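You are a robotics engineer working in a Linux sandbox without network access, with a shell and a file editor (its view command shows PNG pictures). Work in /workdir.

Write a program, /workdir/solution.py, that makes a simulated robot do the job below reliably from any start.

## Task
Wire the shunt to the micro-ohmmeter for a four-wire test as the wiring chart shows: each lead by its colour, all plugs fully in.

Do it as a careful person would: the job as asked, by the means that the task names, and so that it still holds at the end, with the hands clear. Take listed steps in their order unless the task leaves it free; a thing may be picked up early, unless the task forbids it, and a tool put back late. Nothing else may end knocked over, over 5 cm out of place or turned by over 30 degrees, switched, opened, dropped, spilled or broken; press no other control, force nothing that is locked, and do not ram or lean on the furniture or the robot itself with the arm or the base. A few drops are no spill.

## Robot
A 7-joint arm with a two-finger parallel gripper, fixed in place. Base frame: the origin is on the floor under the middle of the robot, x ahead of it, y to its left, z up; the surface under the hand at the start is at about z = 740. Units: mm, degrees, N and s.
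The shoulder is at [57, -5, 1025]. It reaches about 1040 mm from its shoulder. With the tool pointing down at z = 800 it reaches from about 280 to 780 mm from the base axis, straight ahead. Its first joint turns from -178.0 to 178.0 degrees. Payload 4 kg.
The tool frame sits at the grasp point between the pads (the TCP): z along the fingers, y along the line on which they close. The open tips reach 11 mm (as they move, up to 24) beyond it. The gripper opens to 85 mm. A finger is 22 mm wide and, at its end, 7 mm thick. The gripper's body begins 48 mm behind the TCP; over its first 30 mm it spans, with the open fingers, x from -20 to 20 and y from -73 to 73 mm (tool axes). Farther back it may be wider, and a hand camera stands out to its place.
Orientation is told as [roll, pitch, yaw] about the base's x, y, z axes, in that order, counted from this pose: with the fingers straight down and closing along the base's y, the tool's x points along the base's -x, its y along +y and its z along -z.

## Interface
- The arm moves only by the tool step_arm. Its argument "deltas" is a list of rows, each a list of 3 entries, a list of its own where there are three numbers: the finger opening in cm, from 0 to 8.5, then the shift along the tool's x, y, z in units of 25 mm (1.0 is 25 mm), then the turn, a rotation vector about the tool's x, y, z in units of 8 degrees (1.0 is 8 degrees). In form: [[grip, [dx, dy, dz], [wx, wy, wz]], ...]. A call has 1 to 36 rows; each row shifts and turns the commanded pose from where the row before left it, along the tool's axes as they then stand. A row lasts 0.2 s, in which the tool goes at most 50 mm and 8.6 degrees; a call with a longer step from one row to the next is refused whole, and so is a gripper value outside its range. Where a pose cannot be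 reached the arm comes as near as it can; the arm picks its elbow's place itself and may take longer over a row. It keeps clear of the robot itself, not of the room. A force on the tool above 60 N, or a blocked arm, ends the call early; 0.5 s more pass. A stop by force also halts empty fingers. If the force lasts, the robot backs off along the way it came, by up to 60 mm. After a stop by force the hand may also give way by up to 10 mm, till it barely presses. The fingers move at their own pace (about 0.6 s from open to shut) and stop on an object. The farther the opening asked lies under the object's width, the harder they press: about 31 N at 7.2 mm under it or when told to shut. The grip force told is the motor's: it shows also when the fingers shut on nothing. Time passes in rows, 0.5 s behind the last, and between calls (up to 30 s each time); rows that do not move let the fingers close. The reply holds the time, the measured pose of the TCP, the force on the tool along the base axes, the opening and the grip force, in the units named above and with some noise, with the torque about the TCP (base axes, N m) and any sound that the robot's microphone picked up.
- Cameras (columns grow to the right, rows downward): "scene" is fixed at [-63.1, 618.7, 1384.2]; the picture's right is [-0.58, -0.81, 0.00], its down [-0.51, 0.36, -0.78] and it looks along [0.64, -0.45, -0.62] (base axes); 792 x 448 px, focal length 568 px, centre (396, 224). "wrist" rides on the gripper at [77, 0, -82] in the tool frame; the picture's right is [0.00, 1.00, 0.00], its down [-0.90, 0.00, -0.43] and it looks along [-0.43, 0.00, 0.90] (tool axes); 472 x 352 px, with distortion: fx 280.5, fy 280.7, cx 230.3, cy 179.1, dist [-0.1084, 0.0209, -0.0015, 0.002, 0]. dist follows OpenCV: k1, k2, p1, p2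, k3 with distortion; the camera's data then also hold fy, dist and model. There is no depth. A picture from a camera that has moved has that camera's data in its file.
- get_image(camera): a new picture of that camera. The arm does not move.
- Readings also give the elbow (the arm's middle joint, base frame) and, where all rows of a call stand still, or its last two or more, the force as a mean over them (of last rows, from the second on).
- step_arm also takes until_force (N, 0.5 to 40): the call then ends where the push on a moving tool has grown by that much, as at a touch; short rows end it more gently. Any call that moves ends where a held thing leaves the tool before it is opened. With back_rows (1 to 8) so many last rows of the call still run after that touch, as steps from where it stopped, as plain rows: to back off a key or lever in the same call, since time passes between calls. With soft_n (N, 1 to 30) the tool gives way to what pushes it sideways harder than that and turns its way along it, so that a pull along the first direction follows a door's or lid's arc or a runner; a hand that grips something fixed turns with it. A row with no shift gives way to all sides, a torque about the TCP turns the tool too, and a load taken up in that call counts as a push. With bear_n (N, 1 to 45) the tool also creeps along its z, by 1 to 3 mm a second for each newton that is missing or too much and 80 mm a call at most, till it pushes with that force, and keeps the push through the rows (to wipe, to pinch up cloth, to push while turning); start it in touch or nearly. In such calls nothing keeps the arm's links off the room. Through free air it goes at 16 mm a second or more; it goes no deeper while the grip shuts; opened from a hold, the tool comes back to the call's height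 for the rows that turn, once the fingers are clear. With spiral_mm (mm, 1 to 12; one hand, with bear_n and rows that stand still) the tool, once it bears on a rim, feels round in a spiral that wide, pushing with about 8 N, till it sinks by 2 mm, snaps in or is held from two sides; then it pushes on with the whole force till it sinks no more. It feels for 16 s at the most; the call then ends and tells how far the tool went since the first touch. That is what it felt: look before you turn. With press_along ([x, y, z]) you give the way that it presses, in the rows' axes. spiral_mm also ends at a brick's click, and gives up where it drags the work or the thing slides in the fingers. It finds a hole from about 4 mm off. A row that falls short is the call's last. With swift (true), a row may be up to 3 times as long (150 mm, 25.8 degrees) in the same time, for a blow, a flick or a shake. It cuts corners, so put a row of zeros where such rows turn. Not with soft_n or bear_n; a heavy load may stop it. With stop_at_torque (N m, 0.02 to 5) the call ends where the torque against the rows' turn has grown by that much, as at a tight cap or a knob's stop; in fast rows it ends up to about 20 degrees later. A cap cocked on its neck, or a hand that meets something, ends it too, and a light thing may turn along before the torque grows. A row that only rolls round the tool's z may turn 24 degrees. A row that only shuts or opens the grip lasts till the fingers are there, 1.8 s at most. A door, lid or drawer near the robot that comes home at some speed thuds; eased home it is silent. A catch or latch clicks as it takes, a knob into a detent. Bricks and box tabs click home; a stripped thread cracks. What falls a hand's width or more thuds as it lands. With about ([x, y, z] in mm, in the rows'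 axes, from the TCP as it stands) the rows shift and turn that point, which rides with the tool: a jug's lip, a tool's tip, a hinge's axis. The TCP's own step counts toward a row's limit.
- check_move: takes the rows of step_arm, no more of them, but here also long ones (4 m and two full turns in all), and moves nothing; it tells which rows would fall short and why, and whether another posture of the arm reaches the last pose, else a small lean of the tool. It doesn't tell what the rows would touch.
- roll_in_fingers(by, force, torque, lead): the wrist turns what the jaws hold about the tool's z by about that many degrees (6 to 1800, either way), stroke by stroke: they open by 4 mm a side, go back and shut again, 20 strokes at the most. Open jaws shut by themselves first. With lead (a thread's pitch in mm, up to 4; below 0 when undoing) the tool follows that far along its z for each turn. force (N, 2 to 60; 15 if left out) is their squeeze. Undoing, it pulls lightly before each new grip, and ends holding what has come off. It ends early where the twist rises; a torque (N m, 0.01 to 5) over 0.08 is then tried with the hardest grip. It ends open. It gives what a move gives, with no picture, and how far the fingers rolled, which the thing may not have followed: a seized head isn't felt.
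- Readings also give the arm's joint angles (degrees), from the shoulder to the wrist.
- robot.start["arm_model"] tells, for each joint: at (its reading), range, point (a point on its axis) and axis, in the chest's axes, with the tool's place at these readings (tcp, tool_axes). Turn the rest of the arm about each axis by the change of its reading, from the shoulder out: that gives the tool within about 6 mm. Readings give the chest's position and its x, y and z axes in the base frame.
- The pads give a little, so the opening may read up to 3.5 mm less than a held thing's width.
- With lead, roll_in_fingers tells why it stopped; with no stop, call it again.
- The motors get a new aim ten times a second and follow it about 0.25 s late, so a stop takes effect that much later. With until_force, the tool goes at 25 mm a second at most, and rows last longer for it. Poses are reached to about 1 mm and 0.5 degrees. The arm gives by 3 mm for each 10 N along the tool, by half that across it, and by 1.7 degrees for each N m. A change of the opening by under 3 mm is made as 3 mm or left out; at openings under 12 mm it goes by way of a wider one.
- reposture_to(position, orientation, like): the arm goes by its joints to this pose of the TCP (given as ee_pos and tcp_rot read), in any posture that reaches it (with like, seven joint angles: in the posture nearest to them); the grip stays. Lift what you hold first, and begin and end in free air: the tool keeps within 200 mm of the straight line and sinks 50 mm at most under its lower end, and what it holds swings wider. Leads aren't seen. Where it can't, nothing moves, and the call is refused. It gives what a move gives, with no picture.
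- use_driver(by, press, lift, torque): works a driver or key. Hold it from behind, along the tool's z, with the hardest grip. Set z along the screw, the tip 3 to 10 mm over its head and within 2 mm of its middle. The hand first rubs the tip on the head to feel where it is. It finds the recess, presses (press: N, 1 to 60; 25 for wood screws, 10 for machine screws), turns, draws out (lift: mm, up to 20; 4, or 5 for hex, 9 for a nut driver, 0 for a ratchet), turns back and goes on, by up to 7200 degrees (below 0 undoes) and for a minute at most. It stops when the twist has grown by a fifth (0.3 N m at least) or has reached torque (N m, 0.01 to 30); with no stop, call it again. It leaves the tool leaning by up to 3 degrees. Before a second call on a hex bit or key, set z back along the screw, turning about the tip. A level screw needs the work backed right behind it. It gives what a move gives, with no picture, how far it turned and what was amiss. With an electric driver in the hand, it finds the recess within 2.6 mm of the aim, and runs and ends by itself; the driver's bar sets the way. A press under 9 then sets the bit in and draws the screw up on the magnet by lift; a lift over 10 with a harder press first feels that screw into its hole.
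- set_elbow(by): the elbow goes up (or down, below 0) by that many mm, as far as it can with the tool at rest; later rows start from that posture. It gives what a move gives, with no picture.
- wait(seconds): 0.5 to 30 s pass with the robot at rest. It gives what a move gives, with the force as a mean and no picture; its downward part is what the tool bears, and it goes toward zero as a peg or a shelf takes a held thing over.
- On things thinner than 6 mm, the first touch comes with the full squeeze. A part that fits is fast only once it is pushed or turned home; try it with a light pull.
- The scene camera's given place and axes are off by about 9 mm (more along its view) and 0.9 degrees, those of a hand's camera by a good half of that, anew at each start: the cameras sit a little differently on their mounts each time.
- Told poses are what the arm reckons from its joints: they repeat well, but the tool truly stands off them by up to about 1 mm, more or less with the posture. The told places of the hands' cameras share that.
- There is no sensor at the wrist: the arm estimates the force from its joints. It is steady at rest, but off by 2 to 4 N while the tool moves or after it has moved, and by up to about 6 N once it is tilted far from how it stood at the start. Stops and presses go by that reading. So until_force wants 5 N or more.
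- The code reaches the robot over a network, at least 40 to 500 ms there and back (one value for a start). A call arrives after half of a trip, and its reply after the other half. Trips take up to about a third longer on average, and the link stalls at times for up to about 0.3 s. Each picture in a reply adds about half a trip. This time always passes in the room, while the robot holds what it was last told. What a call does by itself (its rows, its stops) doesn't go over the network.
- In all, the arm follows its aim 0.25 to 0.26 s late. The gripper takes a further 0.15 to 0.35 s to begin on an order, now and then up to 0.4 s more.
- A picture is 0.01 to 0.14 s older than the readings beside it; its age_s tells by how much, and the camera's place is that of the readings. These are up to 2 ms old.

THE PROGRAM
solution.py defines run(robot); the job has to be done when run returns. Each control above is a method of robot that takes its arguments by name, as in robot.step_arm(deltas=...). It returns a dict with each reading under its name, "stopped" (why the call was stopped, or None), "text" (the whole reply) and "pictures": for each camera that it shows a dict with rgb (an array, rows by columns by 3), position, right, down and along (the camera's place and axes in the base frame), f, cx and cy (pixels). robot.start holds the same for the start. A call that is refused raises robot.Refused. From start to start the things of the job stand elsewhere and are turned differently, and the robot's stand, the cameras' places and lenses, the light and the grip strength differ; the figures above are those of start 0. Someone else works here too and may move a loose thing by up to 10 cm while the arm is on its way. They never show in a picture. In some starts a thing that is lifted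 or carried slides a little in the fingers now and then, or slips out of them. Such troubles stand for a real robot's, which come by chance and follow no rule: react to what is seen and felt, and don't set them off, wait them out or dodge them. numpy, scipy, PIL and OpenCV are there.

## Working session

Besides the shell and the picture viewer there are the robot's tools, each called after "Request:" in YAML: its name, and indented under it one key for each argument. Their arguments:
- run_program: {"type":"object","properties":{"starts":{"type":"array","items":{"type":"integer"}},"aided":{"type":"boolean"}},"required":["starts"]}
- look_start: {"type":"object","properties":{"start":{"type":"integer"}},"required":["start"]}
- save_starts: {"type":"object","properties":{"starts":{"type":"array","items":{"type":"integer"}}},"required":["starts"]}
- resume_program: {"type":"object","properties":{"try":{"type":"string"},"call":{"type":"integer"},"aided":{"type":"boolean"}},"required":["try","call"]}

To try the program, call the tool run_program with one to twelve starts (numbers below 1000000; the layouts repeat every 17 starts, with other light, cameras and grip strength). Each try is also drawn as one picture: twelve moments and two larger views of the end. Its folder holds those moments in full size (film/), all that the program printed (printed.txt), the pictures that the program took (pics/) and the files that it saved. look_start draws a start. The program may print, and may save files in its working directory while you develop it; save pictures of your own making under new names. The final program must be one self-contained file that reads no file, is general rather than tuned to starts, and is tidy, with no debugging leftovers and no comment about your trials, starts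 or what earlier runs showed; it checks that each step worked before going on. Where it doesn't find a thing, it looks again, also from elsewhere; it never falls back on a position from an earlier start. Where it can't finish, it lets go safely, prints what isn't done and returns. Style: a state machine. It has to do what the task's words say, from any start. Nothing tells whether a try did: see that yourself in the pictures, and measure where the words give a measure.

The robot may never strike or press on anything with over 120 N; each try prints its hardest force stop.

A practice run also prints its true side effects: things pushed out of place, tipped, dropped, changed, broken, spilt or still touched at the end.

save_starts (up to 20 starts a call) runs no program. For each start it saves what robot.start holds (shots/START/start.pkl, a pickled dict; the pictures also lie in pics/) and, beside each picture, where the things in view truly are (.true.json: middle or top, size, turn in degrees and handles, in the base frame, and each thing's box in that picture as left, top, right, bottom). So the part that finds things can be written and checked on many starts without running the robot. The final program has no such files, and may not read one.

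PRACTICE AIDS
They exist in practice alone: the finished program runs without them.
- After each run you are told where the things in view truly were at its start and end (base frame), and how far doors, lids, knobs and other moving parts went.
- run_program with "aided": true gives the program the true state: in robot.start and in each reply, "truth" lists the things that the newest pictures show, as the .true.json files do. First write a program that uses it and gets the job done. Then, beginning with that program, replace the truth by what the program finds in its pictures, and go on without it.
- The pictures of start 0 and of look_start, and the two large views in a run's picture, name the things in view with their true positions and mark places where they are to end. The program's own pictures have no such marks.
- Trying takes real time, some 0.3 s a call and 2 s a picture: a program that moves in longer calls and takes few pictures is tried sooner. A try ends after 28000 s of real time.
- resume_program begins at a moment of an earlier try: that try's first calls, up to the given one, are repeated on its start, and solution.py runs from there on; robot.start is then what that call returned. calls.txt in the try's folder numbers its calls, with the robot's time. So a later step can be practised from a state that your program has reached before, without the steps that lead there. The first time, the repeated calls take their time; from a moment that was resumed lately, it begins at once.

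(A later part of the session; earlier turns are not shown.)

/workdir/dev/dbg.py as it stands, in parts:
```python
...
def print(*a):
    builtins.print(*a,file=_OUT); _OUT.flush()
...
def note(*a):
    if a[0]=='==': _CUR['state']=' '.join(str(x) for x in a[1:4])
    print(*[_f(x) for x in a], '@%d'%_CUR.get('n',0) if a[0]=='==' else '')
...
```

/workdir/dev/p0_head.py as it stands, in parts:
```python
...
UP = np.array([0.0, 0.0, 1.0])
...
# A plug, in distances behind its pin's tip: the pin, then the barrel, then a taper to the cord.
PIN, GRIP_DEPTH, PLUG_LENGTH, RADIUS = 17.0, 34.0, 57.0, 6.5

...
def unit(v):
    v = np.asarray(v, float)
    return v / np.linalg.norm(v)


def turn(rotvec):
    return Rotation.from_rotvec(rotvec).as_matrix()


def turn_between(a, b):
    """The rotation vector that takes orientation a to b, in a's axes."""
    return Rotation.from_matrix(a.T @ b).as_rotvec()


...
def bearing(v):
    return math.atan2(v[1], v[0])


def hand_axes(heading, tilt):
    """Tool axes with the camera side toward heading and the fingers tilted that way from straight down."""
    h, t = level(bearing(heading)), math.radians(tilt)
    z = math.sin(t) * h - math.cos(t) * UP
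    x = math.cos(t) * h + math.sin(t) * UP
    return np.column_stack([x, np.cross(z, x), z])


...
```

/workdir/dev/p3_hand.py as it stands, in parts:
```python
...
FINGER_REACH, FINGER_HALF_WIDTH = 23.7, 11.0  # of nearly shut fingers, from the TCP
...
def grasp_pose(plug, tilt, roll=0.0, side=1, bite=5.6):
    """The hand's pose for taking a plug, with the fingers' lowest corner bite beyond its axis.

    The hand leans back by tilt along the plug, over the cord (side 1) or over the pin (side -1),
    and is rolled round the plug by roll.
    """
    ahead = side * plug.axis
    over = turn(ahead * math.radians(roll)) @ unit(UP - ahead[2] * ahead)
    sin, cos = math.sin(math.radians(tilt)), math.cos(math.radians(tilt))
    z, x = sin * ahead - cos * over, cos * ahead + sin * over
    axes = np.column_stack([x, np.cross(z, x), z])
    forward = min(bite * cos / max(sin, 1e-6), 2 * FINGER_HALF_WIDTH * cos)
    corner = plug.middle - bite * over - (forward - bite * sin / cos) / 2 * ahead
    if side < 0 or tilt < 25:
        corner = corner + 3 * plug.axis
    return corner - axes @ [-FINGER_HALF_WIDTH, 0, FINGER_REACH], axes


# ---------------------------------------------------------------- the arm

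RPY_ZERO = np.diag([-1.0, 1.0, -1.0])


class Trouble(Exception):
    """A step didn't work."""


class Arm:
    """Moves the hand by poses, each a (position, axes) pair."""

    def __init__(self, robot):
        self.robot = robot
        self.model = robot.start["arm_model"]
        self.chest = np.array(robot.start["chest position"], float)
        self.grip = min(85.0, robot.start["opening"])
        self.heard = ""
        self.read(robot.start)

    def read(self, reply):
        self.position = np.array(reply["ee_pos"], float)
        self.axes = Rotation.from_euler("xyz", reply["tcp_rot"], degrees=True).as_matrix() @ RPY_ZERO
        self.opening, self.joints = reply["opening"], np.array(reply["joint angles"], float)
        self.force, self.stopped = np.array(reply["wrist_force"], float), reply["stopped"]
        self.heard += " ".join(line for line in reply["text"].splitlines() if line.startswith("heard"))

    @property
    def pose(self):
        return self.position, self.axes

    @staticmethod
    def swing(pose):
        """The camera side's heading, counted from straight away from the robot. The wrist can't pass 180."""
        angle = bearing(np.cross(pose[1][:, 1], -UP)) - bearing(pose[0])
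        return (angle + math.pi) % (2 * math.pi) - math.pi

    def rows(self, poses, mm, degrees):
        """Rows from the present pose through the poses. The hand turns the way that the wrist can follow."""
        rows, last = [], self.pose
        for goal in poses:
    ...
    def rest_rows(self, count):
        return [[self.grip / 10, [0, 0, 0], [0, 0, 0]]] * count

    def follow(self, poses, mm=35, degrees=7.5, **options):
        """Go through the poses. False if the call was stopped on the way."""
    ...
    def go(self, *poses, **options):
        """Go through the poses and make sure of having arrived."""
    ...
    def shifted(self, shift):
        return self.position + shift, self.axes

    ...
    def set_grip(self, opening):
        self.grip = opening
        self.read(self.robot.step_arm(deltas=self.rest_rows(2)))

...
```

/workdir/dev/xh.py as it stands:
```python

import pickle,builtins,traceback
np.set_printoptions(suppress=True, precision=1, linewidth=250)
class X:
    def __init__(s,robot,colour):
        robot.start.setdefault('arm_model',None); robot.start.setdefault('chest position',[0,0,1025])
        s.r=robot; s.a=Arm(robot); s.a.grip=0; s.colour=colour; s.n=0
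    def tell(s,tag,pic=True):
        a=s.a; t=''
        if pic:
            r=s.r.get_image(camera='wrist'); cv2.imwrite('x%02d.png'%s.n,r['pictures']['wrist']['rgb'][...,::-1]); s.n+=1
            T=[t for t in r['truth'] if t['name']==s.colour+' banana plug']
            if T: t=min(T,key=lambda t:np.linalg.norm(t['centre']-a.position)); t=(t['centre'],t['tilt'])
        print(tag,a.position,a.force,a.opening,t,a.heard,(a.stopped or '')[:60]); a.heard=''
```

Request:
resume_program:
  try: "008_start7"
  call: 143
  aided: true

```text
start 7: the program ran to its end; ended at 264 s after 29 calls; force stops 0; side effects: kelvin shunt is still touched; kelvin yellow lead b is still touched; picture: runs/010_start7/film.png
truly, at the start (base frame, mm): red test lead middle [534.0, 166.0, 750.0]; red banana plug middle [404.0, 268.0, 754.0], turned 45.0 degrees; red banana plug middle [432.0, 296.0, 754.0], turned -135.0 degrees; black test lead middle [286.0, 527.0, 750.0]; black banana plug middle [388.0, 397.0, 754.0], turned -135.0 degrees; black banana plug middle [416.0, 426.0, 754.0], turned 45.0 degrees; yellow test lead middle [229.0, 471.0, 750.0]; yellow banana plug middle [331.0, 341.0, 754.0], turned -135.0 degrees; yellow banana plug middle [359.0, 369.0, 754.0], turned -135.0 degrees; blue test lead middle [591.0, 222.0, 750.0]; blue banana plug middle [461.0, 324.0, 754.0], turned -135.0 degrees; blue banana plug middle [489.0, 353.0, 754.0], turned -135.0 degrees; shunt kit board middle [456.0, 393.0, 744.0], turned -45.0 degrees; micro-ohmmeter middle [423.0, 550.0, 775.0], turned -45.0 degrees; mounted shunt middle [621.0, 352.0, 770.0], turned -45.0 degrees
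truly, at the end (base frame, mm): red test lead middle [534.0, 166.0, 750.0]; red banana plug middle [404.0, 268.0, 754.0], turned 46.0 degrees; red banana plug middle [432.0, 296.0, 754.0], turned 132.0 degrees; black test lead middle [509.0, 433.0, 818.0]; black banana plug middle [390.0, 550.0, 814.0], turned -96.0 degrees; yellow test lead middle [450.0, 449.0, 821.0]; yellow banana plug middle [423.0, 518.0, 816.0], turned -83.0 degrees; yellow banana plug middle [582.0, 363.0, 791.0], turned -80.0 degrees; blue test lead middle [591.0, 222.0, 750.0]; blue banana plug middle [461.0, 324.0, 754.0], turned -136.0 degrees; blue banana plug middle [489.0, 353.0, 754.0], turned -138.0 degrees; mounted shunt middle [621.0, 352.0, 770.0], turned -45.0 degrees; shunt kit board middle [456.0, 393.0, 744.0], turned -45.0 degrees; wiring chart middle [661.0, 556.0, 873.0], turned -45.0 degrees; micro-ohmmeter middle [423.0, 550.0, 775.0], turned -45.0 degrees
start [581.6 344.8 817.2] [0.2 4.1 2.6] 12.8 ([582.0, 364.0, 802.0], 2)  stopped in row 11: the force on the tool changed by as much 
down [581.5 344.5 817.2] [-0.4  3.7  6.3] 12.8 ([582.0, 364.0, 802.0], 2)  
down [581.5 344.2 816.2] [-1.3  2.6  9.4] 12.8 ([582.0, 364.0, 801.0], 2)  
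down [581.2 344.  811.3] [-0.5  4.6  5.9] 12.8 ([582.0, 363.0, 797.0], 1)  
down [581.2 343.9 811. ] [-1.2  2.6 10.1] 12.8 ([582.0, 363.0, 796.0], 1)  
down [581.3 343.6 810.3] [-1.8  3.  13.7] 12.8 ([582.0, 363.0, 796.0], 1)  
down [581.4 343.7 809.8] [-2.   2.8 16.5] 12.8 ([582.0, 363.0, 795.0], 1)  
down [581.3 343.3 809.2] [-0.2  3.2 20.2] 12.8 ([582.0, 363.0, 795.0], 1)  
down [581.3 343.7 808.1] [-0.5  3.5 23. ] 12.8 ([582.0, 363.0, 794.0], 1)  
down [581.5 343.5 805.2] [ 0.   5.5 21.8] 12.8 ([582.0, 363.0, 794.0], 1)  
down [581.5 343.4 798.8] [ 0.2  4.7 18.4] 12.8 ([582.0, 363.0, 791.0], 1) heard: snap 
down [581.6 343.4 798.7] [-2.   3.3 24. ] 12.8 ([582.0, 363.0, 791.0], 0)  
down [581.5 343.3 798.7] [-0.2  4.1 26. ] 12.8 ([582.0, 363.0, 791.0], 0)  
down [581.6 343.2 798.7] [-1.2  3.  31.1] 12.8 ([582.0, 363.0, 791.0], 0)  
down [581.6 343.1 798.6] [-2.4  2.  35.8] 12.8 ([582.0, 363.0, 791.0], 0)
```

```bash
cd /workdir/dev; cat > e5.py <<'E'
def run(robot):
    x=X(robot,'yellow'); a=x.a; x.tell('start')
    a.set_grip(24); x.tell('open')
    S=np.array([582.0,363.3,779.0]); h=np.cross(a.axes[:,1],-UP); h=h if h@a.axes[:,0]>0 else -h
    def at(tilt,z):
        R=hand_axes(h,tilt); return S+z*UP-R@[0,0,FINGER_REACH],R
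    a.go(a.shifted(12*UP),mm=10)
    a.go(at(0,39),mm=10); x.tell('upright')
    a.set_grip(0); x.tell('shut'); f0=a.force.copy()
    for i in range(14):
        side=(a.force-f0)*[1,1,0]*0.3
        a.read(robot.step_arm(deltas=[[0,((side-4*UP)@a.axes/25).tolist(),[0,0,0]]]+a.rest_rows(2))); x.tell('down')
        if a.force[2]>42: break
E
cat p0_head.py p1_kit.py p2_plug.py p3_hand.py xh.py e5.py > ../solution.py
```

```text
(no output)
```

Request:
resume_program:
  try: "008_start7"
  call: 144
  aided: true

```text
start 7: the program ran to its end; ended at 271 s after 28 calls; force stops 0; side effects: kelvin yellow lead b is still touched; kelvin black lead is still touched; kelvin yellow lead is still touched; picture: runs/011_start7/film.png
truly, at the start (base frame, mm): red test lead middle [534.0, 166.0, 750.0]; red banana plug middle [404.0, 268.0, 754.0], turned 45.0 degrees; red banana plug middle [432.0, 296.0, 754.0], turned -135.0 degrees; black test lead middle [286.0, 527.0, 750.0]; black banana plug middle [388.0, 397.0, 754.0], turned -135.0 degrees; black banana plug middle [416.0, 426.0, 754.0], turned 45.0 degrees; yellow test lead middle [229.0, 471.0, 750.0]; yellow banana plug middle [331.0, 341.0, 754.0], turned -135.0 degrees; yellow banana plug middle [359.0, 369.0, 754.0], turned -135.0 degrees; blue test lead middle [591.0, 222.0, 750.0]; blue banana plug middle [461.0, 324.0, 754.0], turned -135.0 degrees; blue banana plug middle [489.0, 353.0, 754.0], turned -135.0 degrees; shunt kit board middle [456.0, 393.0, 744.0], turned -45.0 degrees; micro-ohmmeter middle [423.0, 550.0, 775.0], turned -45.0 degrees; mounted shunt middle [621.0, 352.0, 770.0], turned -45.0 degrees
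truly, at the end (base frame, mm): red test lead middle [534.0, 166.0, 750.0]; red banana plug middle [404.0, 268.0, 754.0], turned 46.0 degrees; red banana plug middle [432.0, 296.0, 754.0], turned 46.0 degrees; black test lead middle [510.0, 433.0, 817.0]; black banana plug middle [390.0, 550.0, 814.0], turned -96.0 degrees; black banana plug middle [671.0, 275.0, 790.0], turned -94.0 degrees; yellow test lead middle [452.0, 450.0, 820.0]; yellow banana plug middle [423.0, 518.0, 816.0], turned -83.0 degrees; yellow banana plug middle [582.0, 363.0, 790.0], turned -80.0 degrees; blue test lead middle [591.0, 222.0, 750.0]; blue banana plug middle [461.0, 324.0, 754.0], turned -142.0 degrees; blue banana plug middle [489.0, 353.0, 754.0], turned 46.0 degrees; mounted shunt middle [621.0, 352.0, 770.0], turned -45.0 degrees; shunt kit board middle [456.0, 393.0, 744.0], turned -45.0 degrees; wiring chart middle [661.0, 556.0, 873.0], turned -45.0 degrees; micro-ohmmeter middle [423.0, 550.0, 775.0], turned -45.0 degrees
start [581.9 344.7 800.4] [-2.   3.8  5.2] 12.8 ([582.0, 363.0, 794.0], 1)  stopped in row 22: the force on the tool changed by as much 
open [582.1 345.5 799.2] [-1.   4.6  1.7] 23.5 ([582.0, 363.0, 795.0], 1)  
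upright [581.8 363.2 841.6] [-1.4  0.1  0.3] 23.5 ([582.0, 363.0, 795.0], 0)  
shut [581.7 363.3 841.8] [-1.9  0.1  0.4] 6.7 ([582.0, 363.0, 795.0], 0)  
down [582.1 363.3 841.8] [-2.8 -0.6  5.9] 6.7 ([582.0, 363.0, 795.0], 0)  
down [582.8 363.7 841.8] [-2.8 -0.8 10.9] 6.7 ([583.0, 363.0, 795.0], 1)  
down [582.9 363.8 841.7] [-3.7 -2.2 16.3] 6.7 ([583.0, 363.0, 795.0], 1)  
down [583.1 363.8 841.6] [-4.5 -2.  21.4] 6.7 ([583.0, 363.0, 795.0], 2)  
down [582.5 363.2 836.7] [-3.1 -0.7 20.1] 7.2 ([582.0, 363.0, 790.0], 1) heard: snap 
down [582.5 363.2 836.7] [-5.  -1.8 25.6] 7.2 ([582.0, 363.0, 790.0], 1)  
down [582.4 363.2 836.7] [-4.8 -1.7 30.4] 7.2 ([582.0, 363.0, 790.0], 1)  
down [582.2 363.3 835. ] [-4.2 -0.8 33.9] 7.5 ([582.0, 363.0, 790.0], 1)  
down [582.1 363.2 834.6] [-4.8 -0.6 38.4] 7.5 ([582.0, 363.0, 790.0], 1)  
down [582.1 363.4 834.3] [-4.5 -0.7 43.1] 8.1 ([582.0, 363.0, 790.0], 1)
```

```bash
cd /workdir/runs; for s in 1 2 6; do echo "--- $s"; grep -B9 -m1 Traceback 008_start$s/trace.txt | cut -c1-330; done; python3 - <<'E'
import pickle,numpy as np
for s in (1,2,6):
    d=pickle.load(open(f'/workdir/shots/{s}/start.pkl','rb')); print(d['ee_pos'],d['tcp_rot'],d['joint angles'],d['chest position'])
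print(d['arm_model'])
E
```

```text
--- 1
--- 2
== find_kit None None @0
    posture [-23, 57, -108, 79, 58, 117, 175] [377.0, -147.9, 1258.9]
    posture [-23, 57, -108, 80, 58, 117, 175] [376.9, -146.9, 1259.1]
Traceback (most recent call last):
--- 6
[206.3, 376.1, 1056.0] [0.0, 0.0, 0.0] [67.6, 13.3, -1.1, 89.3, 0.2, 77.3, 111.2] [-0.0, -0.0, 1024.7]
[500.7, -13.7, 1054.5] [0.0, 0.0, 0.0] [-44.3, 47.5, -93.2, 81.2, 48.1, 98.3, 138.6] [0.0, 0.0, 1024.9]
[539.4, -66.9, 1015.7] [0.0, 0.0, 0.0] [18.9, 29.0, 44.2, 80.6, -20.2, 78.3, -154.3] [-0.2, -0.1, 1024.8]
{'at': [18.94, 29.04, 44.22, 80.64, -20.2, 78.34, -154.35], 'range': [[-175.0, 175.0], [-126.0, 126.0], [-175.0, 175.0], [2.0, 145.0], [-175.0, 175.0], [-117.0, 117.0], [-175.0, 175.0]], 'point': [[60.0, 0.0, -128.4], [61.7, -5.1, 0.0], [160.4, 22.0, 183.9], [259.2, 60.8, 365.7], [445.4, -22.1, 321.6], [539.0, -67.0, 300.3], [539.2, -66.9, 132.9]], 'axis': [[0.0, 0.0, 1.0], [-0.3246, 0.9459, 0.0], [-0.4592, -0.1576, -0.8742], [0.3441, 0.8758, -0.3386], [-0.8828, 0.4246, 0.2011], [0.4334, 0.9012, -0.0004], [-0.0008, 0.0009, 1.0]], 'slides': [False, False, False, False, False, False, False], 'tcp': [539.3, -67.1, -9.2], 'tool_axes': [[-1.0, 0.0005, -0.0008], [0.0005, 1.0, -0.0009], [0.0008, -0.0009, -1.0]]}
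```

```bash
cd /workdir/runs; for s in 1 6; do echo "--- $s"; head -n 14 008_start$s/trace.txt | cut -c1-260; done; cat 008_start2/calls.txt; cd ../dev; cat kin.py
```

```text
--- 1
== find_kit None None @0
== survey None None @3
survey 32 0.32 7.37 [-3.8, -2.32, -4.82] [388.22, 302.19, 747.73] 
== choose None None @17
== find_plug black I- @17
lying [['red', [57.95, -85.32], 1.0], ['red', [56.29, -125.64], 1.0], ['yellow', [-58.24, -125.55], 1.0], ['yellow', [-58.58, -85.24], 1.0], ['blue', [56.34, -5.78], 1.0], ['blue', [57.61, -45.02], 1.0], ['black', [-58.91, -46.44], 0.84], ['black', [-60.18, -6
== measure_plug black I- @21
 last):
  File "solution.py", line 1001, in run
    try: _run(_Spy(robot))
         ~~~~^^^^^^^^^^^^^
  File "solution.py", line 949, in run
    state = getattr(job, state)()
  File "solution.py", line 800, in measure_plug
--- 6
== find_kit None None @0
== survey None None @3
survey 30 0.24 5.44 [-5.07, 6.45, 3.12] [435.59, 313.92, 747.99] 
== choose None None @17
== find_plug black I- @17
lying [['red', [56.54, -85.32], 1.0], ['red', [58.25, -125.64], 1.0], ['yellow', [-57.99, -85.23], 0.99], ['yellow', [-57.44, -124.48], 0.98], ['blue', [56.94, -45.02], 1.0], ['blue', [58.28, -5.78], 1.0], ['black', [-57.73, -44.48], 0.83], ['black', [-35.32, 
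== measure_plug black I- @21
 last):
  File "solution.py", line 1001, in run
    try: _run(_Spy(robot))
         ~~~~^^^^^^^^^^^^^
  File "solution.py", line 949, in run
    state = getattr(job, state)()
  File "solution.py", line 800, in measure_plug
1 1.3 s step_arm
2 4.0 s step_arm
3 4.9 s step_arm
from base import *
from scipy.optimize import least_squares
class Kin:
    def __init__(s,start):
        m=start['arm_model']; s.at=np.array(m['at']); s.rng=np.array(m['range']); c=np.array(start['chest position'])
        s.pt=np.array(m['point'])+c; s.ax=np.array([unit(a) for a in m['axis']]); s.p=np.array(m['tcp'])+c; s.R=np.array(m['tool_axes']).T
    def fk(s,q):
        R=np.eye(3);t=np.zeros(3);pts=[];axs=[]
        for i in range(7):
            pts.append(R@s.pt[i]+t);axs.append(R@s.ax[i])
            Q=rotv(s.ax[i]*math.radians(q[i]-s.at[i])); t=R@(s.pt[i]-Q@s.pt[i])+t; R=R@Q
        return R@s.p+t,R@s.R,np.array(pts),np.array(axs)
    def ik(s,p,R,q0,w3=1.):
        def f(q):
            a,b,_,_=s.fk(q); return np.r_[a-p,200*Rot.from_matrix(b@R.T).as_rotvec(),w3*q[2]]
        r=least_squares(f,q0); return r.x,np.abs(r.fun[:6]).max()
if __name__=='__main__':
    st=pickle.load(open('../shots/3/start.pkl','rb')); K=Kin(st)
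    a=np.radians(-45);u=np.array([np.cos(a),np.sin(a),0]);v=np.array([-np.sin(a),np.cos(a),0])
    for o in ([417,267],[514,382],[522,243],[456,393]):
        o=np.array(o+[748.]); print('board',o,'base in board',np.round([-o@u,-o@v]))
        def show(name,pt,R,q0):
            p=o+pt[0]*u+pt[1]*v+pt[2]*UP-18*R[:,2]
            q,e=K.ik(p,R,q0); print('  %-22s'%name,np.round(q).astype(int),round(e,1))
        show('graspL',(-55,-125,6),tool(u,45),[45,30,0,90,0,60,90]); show('graspR',(55,-125,6),tool(-u,45),[45,30,0,90,0,60,-90])
        for nm,pt in (('I+',(-202,68,71)),('C2',(233,68,48))):
            for az in (0,30,50):
                h=-v*math.cos(math.radians(az))+u*math.sin(math.radians(az))
                show(nm+' az%d'%az,pt,tool(h,-45),[45,30,0,90,0,30,150])
```

```bash
cd /workdir/dev; cat > e5.py <<'E'
def run(robot):
    x=X(robot,'yellow'); a=x.a; x.tell('start'); p=a.pose; h=unit(a.axes[:,0]*[1,1,0])
    def spiral(n,mm):
        r=robot.step_arm(deltas=a.rest_rows(10),bear_n=n,spiral_mm=mm,press_along=(-UP@a.axes).tolist()); a.read(r)
        print('   ',r['time_s'],r['text'].split('chest axes')[-1].split('\n')[1:]); x.tell('spiral')
    for off in (14,6.5,0):
        a.go((p[0]+off*h,p[1]),mm=10); a.go((p[0]+off*h,p[1]),mm=10)
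        a.follow([a.shifted(-22*UP)],mm=1.5,until_force=6); x.tell('touch %g'%off)
        spiral(18,5)
        if off and a.position[2]>p[0][2]-14: a.follow([a.shifted(10*UP)],mm=3); x.tell('up')
        elif off:
            a.follow([a.shifted(25*UP)],mm=3); x.tell('up')
E
cat p0_head.py p1_kit.py p2_plug.py p3_hand.py xh.py e5.py > ../solution.py
```

```text
(no output)
```

Request:
resume_program:
  try: "008_start7"
  call: 142
  aided: true

```text
start 7: the program ran to its end; ended at 300 s after 23 calls; force stops 0; side effects: kelvin shunt is still touched; kelvin yellow lead b is still touched; picture: runs/012_start7/film.png
truly, at the start (base frame, mm): red test lead middle [534.0, 166.0, 750.0]; red banana plug middle [404.0, 268.0, 754.0], turned 45.0 degrees; red banana plug middle [432.0, 296.0, 754.0], turned -135.0 degrees; black test lead middle [286.0, 527.0, 750.0]; black banana plug middle [388.0, 397.0, 754.0], turned -135.0 degrees; black banana plug middle [416.0, 426.0, 754.0], turned 45.0 degrees; yellow test lead middle [229.0, 471.0, 750.0]; yellow banana plug middle [331.0, 341.0, 754.0], turned -135.0 degrees; yellow banana plug middle [359.0, 369.0, 754.0], turned -135.0 degrees; blue test lead middle [591.0, 222.0, 750.0]; blue banana plug middle [461.0, 324.0, 754.0], turned -135.0 degrees; blue banana plug middle [489.0, 353.0, 754.0], turned -135.0 degrees; shunt kit board middle [456.0, 393.0, 744.0], turned -45.0 degrees; micro-ohmmeter middle [423.0, 550.0, 775.0], turned -45.0 degrees; mounted shunt middle [621.0, 352.0, 770.0], turned -45.0 degrees
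truly, at the end (base frame, mm): red test lead middle [534.0, 166.0, 750.0]; red banana plug middle [404.0, 268.0, 754.0], turned 46.0 degrees; red banana plug middle [432.0, 296.0, 754.0], turned -135.0 degrees; black test lead middle [510.0, 434.0, 813.0]; black banana plug middle [390.0, 550.0, 814.0], turned -95.0 degrees; yellow test lead middle [452.0, 459.0, 813.0]; yellow banana plug middle [423.0, 518.0, 816.0], turned -82.0 degrees; yellow banana plug middle [580.0, 352.0, 789.0], turned -51.0 degrees; blue test lead middle [591.0, 222.0, 750.0]; blue banana plug middle [461.0, 324.0, 754.0], turned -136.0 degrees; blue banana plug middle [489.0, 353.0, 754.0], turned -139.0 degrees; mounted shunt middle [621.0, 352.0, 770.0], turned -45.0 degrees; shunt kit board middle [456.0, 393.0, 744.0], turned -45.0 degrees; wiring chart middle [661.0, 556.0, 873.0], turned -45.0 degrees; micro-ohmmeter middle [423.0, 550.0, 775.0], turned -45.0 degrees
start [581.6 344.3 828.8] [-0.1  5.   1.1] 12.8 ([582.0, 363.0, 814.0], 3)  
touch 14 [582.5 329.6 817.1] [-0.9  3.8  2.8] 12.8 ([583.0, 349.0, 802.0], 3)  stopped in row 12: the force on the tool changed by as much 
    264.0 []
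spiral [581.4 336.5 807.8] [-2.6  1.1  9.9] 12.8 ([582.0, 355.0, 796.0], 41)  
up [582.2 336.4 828.4] [0.2 4.1 1.1] 12.8 ([583.0, 355.0, 817.0], 41)  
touch 6.5 [581.8 337.8 807.5] [1.2 4.5 1.9] 12.8 ([582.0, 356.0, 796.0], 42)  
    280.5 ['stopped in row 10: it sank and bears again, or is held from two sides; the commanded pose is now the measured one']
spiral [581.8 342.6 798.8] [0.5 3.3 3.1] 12.8 ([582.0, 361.0, 790.0], 58)  stopped in row 10: it sank and bears again, or is held from 
up [581.8 343.5 823.5] [1.9 4.6 2.1] 12.8 ([582.0, 362.0, 814.0], 58)  
touch 0 [581.7 344.2 807.9] [0.4 4.3 2.4] 12.8 ([582.0, 362.0, 798.0], 62)  
    299.6 []
spiral [579.6 334.1 799.1] [ 3.3  0.  10.3] 12.8 ([580.0, 352.0, 789.0], 62)
```

```bash
cd /workdir/dev; mkdir -p old; cp p*.py old/
sed -i 's/^PIN, GRIP_DEPTH, PLUG_LENGTH, RADIUS = 17.0, 34.0/PIN, GRIP_DEPTH, PLUG_LENGTH, RADIUS = 17.0, 36.0/' p0_head.py
python3 - <<'E'
s=open('p3_hand.py').read()
s=s.replace("corner = corner + 3 * plug.axis","corner = corner + 5 * plug.axis")
i=s.index("# ---------------------------------------------------------------- the arm")
s=s[:i]+'''# ---------------------------------------------------------------- the arm

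RPY_ZERO = np.diag([-1.0, 1.0, -1.0])


class Trouble(Exception):
    """A step didn't work."""


def wrapped(angle):
    return (angle + math.pi) % (2 * math.pi) - math.pi


def raised(pose, by):
    return pose[0] + by * UP, pose[1]


def heading_of(pose):
    """The horizontal direction in which the hand's camera side faces."""
    return unit(np.cross(UP, pose[1][:, 1]))


def swing(pose):
    """The camera side's heading, counted from straight away from the robot. The wrist can't pass 180."""
    return wrapped(bearing(heading_of(pose)) - bearing(pose[0]))


def in_steps(poses, mm, degrees):
    """The path through the poses, cut into steps. The hand turns the way that the wrist can follow."""
    path = [poses[0]]
    for start, goal in zip(poses, poses[1:]):
        yaw = swing(goal) - swing(start) + wrapped(bearing(goal[0]) - bearing(start[0]))
        lean = turn_between(turn(yaw * UP) @ start[1], goal[1])
        angle = math.degrees(np.linalg.norm(yaw * UP + goal[1] @ lean))
        count = max(1, math.ceil(np.linalg.norm(goal[0] - start[0]) / mm), math.ceil(angle / degrees))
        path += [(start[0] + share * (goal[0] - start[0]), turn(share * yaw * UP) @ start[1] @ turn(share * lean))
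                 for share in np.arange(1, count + 1) / count]
    return path


class Arm:
    """Moves the hand by poses, each a (position, axes) pair."""

    def __init__(self, robot):
        self.robot = robot
        self.model = robot.start["arm_model"]
        self.chest = np.array(robot.start["chest position"], float)
        self.grip = min(85.0, robot.start["opening"])
        self.snapped = False
        self.read(robot.start)

    def read(self, reply):
        self.position = np.array(reply["ee_pos"], float)
        self.axes = Rotation.from_euler("xyz", reply["tcp_rot"], degrees=True).as_matrix() @ RPY_ZERO
        self.opening, self.joints = reply["opening"], np.array(reply["joint angles"], float)
        self.force, self.stopped = np.array(reply["wrist_force"], float), reply["stopped"]
        self.snapped |= any(line.startswith("heard") and "snap" in line for line in reply["text"].splitlines())

    @property
    def pose(self):
        return self.position, self.axes

    def shifted(self, shift):
        return self.position + shift, self.axes

    def miss(self, pose):
        """How far the hand is from a pose, a degree counting as a millimetre."""
        return np.linalg.norm(pose[0] - self.position) + math.degrees(np.linalg.norm(turn_between(self.axes, pose[1])))

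    def rows(self, poses, mm, degrees):
        path = in_steps([self.pose, *poses], mm, degrees)
        return [[self.grip / 10, ((b[0] - a[0]) @ a[1] / 25).tolist(), (np.degrees(turn_between(a[1], b[1])) / 8).tolist()]
                for a, b in zip(path, path[1:])]

    def rest_rows(self, count):
        return [[self.grip / 10, [0, 0, 0], [0, 0, 0]]] * count

    def step(self, rows, **options):
        try:
            self.read(self.robot.step_arm(deltas=rows, **options))
        except self.robot.Refused as refusal:
            raise Trouble("a move was refused: %s" % refusal)

    def follow(self, poses, mm=35, degrees=7.5, **options):
        """Go through the poses. False if the call was stopped on the way."""
        rows = self.rows(poses, mm, degrees) + ([] if options else self.rest_rows(1))
        for first in range(0, len(rows), 36):
            self.step(rows[first:first + 36], **options)
            if self.stopped:
                return False
        return True

    def go(self, *poses, **options):
        """Go through the poses and make sure of having arrived."""
        if not self.follow(poses, **options):
            raise Trouble("a move was stopped: " + self.stopped)
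        if self.miss(poses[-1]) > 2.5:
            self.follow(poses[-1:], **options)
        if self.miss(poses[-1]) > 6:
            raise Trouble("the hand didn't get to its place")

    def can_follow(self, poses):
        try:
            reply = self.robot.check_move(deltas=self.rows(poses, 400, 30))
        except self.robot.Refused:
            return False
        return "short" not in reply["text"]

    def touch_down(self, depth):
        """Sink by up to depth. True if something was met."""
        return not self.follow([self.shifted(-depth * UP)], mm=1.5, until_force=6)

    def nudge(self, shift):
        self.step(self.rows([self.shifted(shift)], 45, 8) + self.rest_rows(2))

    def set_grip(self, opening):
        self.grip = opening
        self.step(self.rest_rows(2))

    def press(self, force, depth):
        """Push straight down till something snaps in, with up to this force and by up to depth; then ease off."""
        start, idle, asked = self.position, self.force, np.zeros(3)
        for _ in range(25):
            load, was_snapped = self.force - idle, self.snapped
            if load[2] > force or start[2] - self.position[2] > depth:
                break
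            shift = 0.3 * load * [1, 1, 0] - 3 * UP
            self.nudge(shift)
            if self.stopped:
                return
            asked += shift
            if was_snapped:
                break
        self.nudge(self.position - start - asked)

    def is_held_sideways(self):
        """Whether the thing in the fingers keeps the hand from moving to either side."""
        across, places = self.axes[:, 1], []
        for mm in (4, -8, 4):
            self.nudge(mm * across)
            places.append(self.position @ across)
        note("sideways", places[0] - places[1])
        return places[0] - places[1] < 5

    def tool_pose(self, joints):
        """Forward kinematics."""
        model, axes, position = self.model, np.eye(3), self.chest
        spins = turn(np.array(model["axis"]) * np.radians(joints - model["at"])[:, None])
        for point, spin in zip(np.array(model["point"]), spins):
            position, axes = position + axes @ (point - spin @ point), axes @ spin
        return position + axes @ model["tcp"], axes @ np.array(model["tool_axes"]).T

    def straighten(self, pose):
        """Take this pose with the elbow over the hand, unless the arm stands so already. It needs free air."""
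        def misfits(joints):
            position, axes = self.tool_pose(joints)
            return np.concatenate([position - pose[0], 200 * turn_between(axes, pose[1]), [0.1 * joints[2]]])

        seed = [math.degrees(bearing(pose[0])), 30, 0, 90, 0, 60, -math.degrees(swing(pose))]
        like = least_squares(misfits, np.array(seed)).x
        if np.abs(like - self.joints).max() > 20:
            orientation = Rotation.from_matrix(pose[1] @ RPY_ZERO).as_euler("xyz", degrees=True)
            try:
                self.read(self.robot.reposture_to(position=pose[0].tolist(), orientation=orientation.tolist(),
                                                  like=like.tolist()))
            except self.robot.Refused:
                pass
'''
open('p3_hand.py','w').write(s)
E
cat t1.py; python3 - <<'E'
import pickle,numpy as np,sys
L=pickle.load(open('/workdir/runs/008_start8/log.pkl','rb'))
print([ (i,l['tag'],l['cam']) for i,l in enumerate(L)][8:24])
print(L[9]['truth'][:3])
E
```

```text
import pickle,json,time,sys,glob
exec(open('p0_head.py').read()+open('p1_kit.py').read())
for s in sorted(int(x.split('/')[-1]) for x in glob.glob('../shots/*')):
    st=pickle.load(open(f'../shots/{s}/start.pkl','rb'))
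    T=json.load(open(f'../shots/{s}/pics/000_scene.true.json'))['things']
    P=np.array([t['centre'] for t in T if 'plug' in t['name']]); c=P.mean(0)
    out=[]
    for cam in ('scene','wrist'):
      V=View(st['pictures'][cam])
      for M,off in ((METER,(-135,133)),(SHUNT,(145,133))):
        t0=time.time();th=find_instrument(V,M,[300,200],700)
        tr=c+off[0]*level(-math.pi/4)+off[1]*level(math.pi/4)
        out.append('%-28s'%('-' if th is None else '%s %.0f %.2f'%(np.round((th.origin-tr)[:2]),math.degrees(th.yaw),likeness(V,th))))
    print(s,*out,round(time.time()-t0,2))
[(8, 'find_plug black I-', 'wrist'), (9, 'find_plug black I-', 'wrist'), (10, 'measure_plug black I-', 'wrist'), (11, 'measure_plug black I-', 'wrist'), (12, 'take black I-', 'wrist'), (13, 'take black I-', 'wrist'), (14, 'carry black I-', 'wrist'), (15, 'insert black I-', 'wrist'), (16, 'insert black I-', 'wrist'), (17, 'release black I-', 'wrist'), (18, 'release black I-', 'scene'), (19, 'find_plug black C2', 'wrist'), (20, 'find_plug black C2', 'wrist'), (21, 'measure_plug black C2', 'wrist'), (22, 'measure_plug black C2', 'wrist'), (23, 'take black C2', 'wrist')]
[{'name': 'red test lead', 'centre': [588.0, 154.0, 750.0], 'corners': [[684.0, 73.0, 750.0], [507.0, 267.0, 754.0], [478.0, 239.0, 754.0], [665.0, 53.0, 750.0]], 'top_z': 754.0}, {'name': 'red banana plug', 'centre': [460.0, 258.0, 754.0], 'size': [13.0, 13.0, 57.0], 'yaw': 44.0, 'tilt': 90, 'foot_top_z': [748.0, 761.0]}, {'name': 'red banana plug', 'centre': [489.0, 286.0, 754.0], 'size': [13.0, 13.0, 57.0], 'yaw': -136.0, 'tilt': 90, 'foot_top_z': [748.0, 761.0]}]
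```

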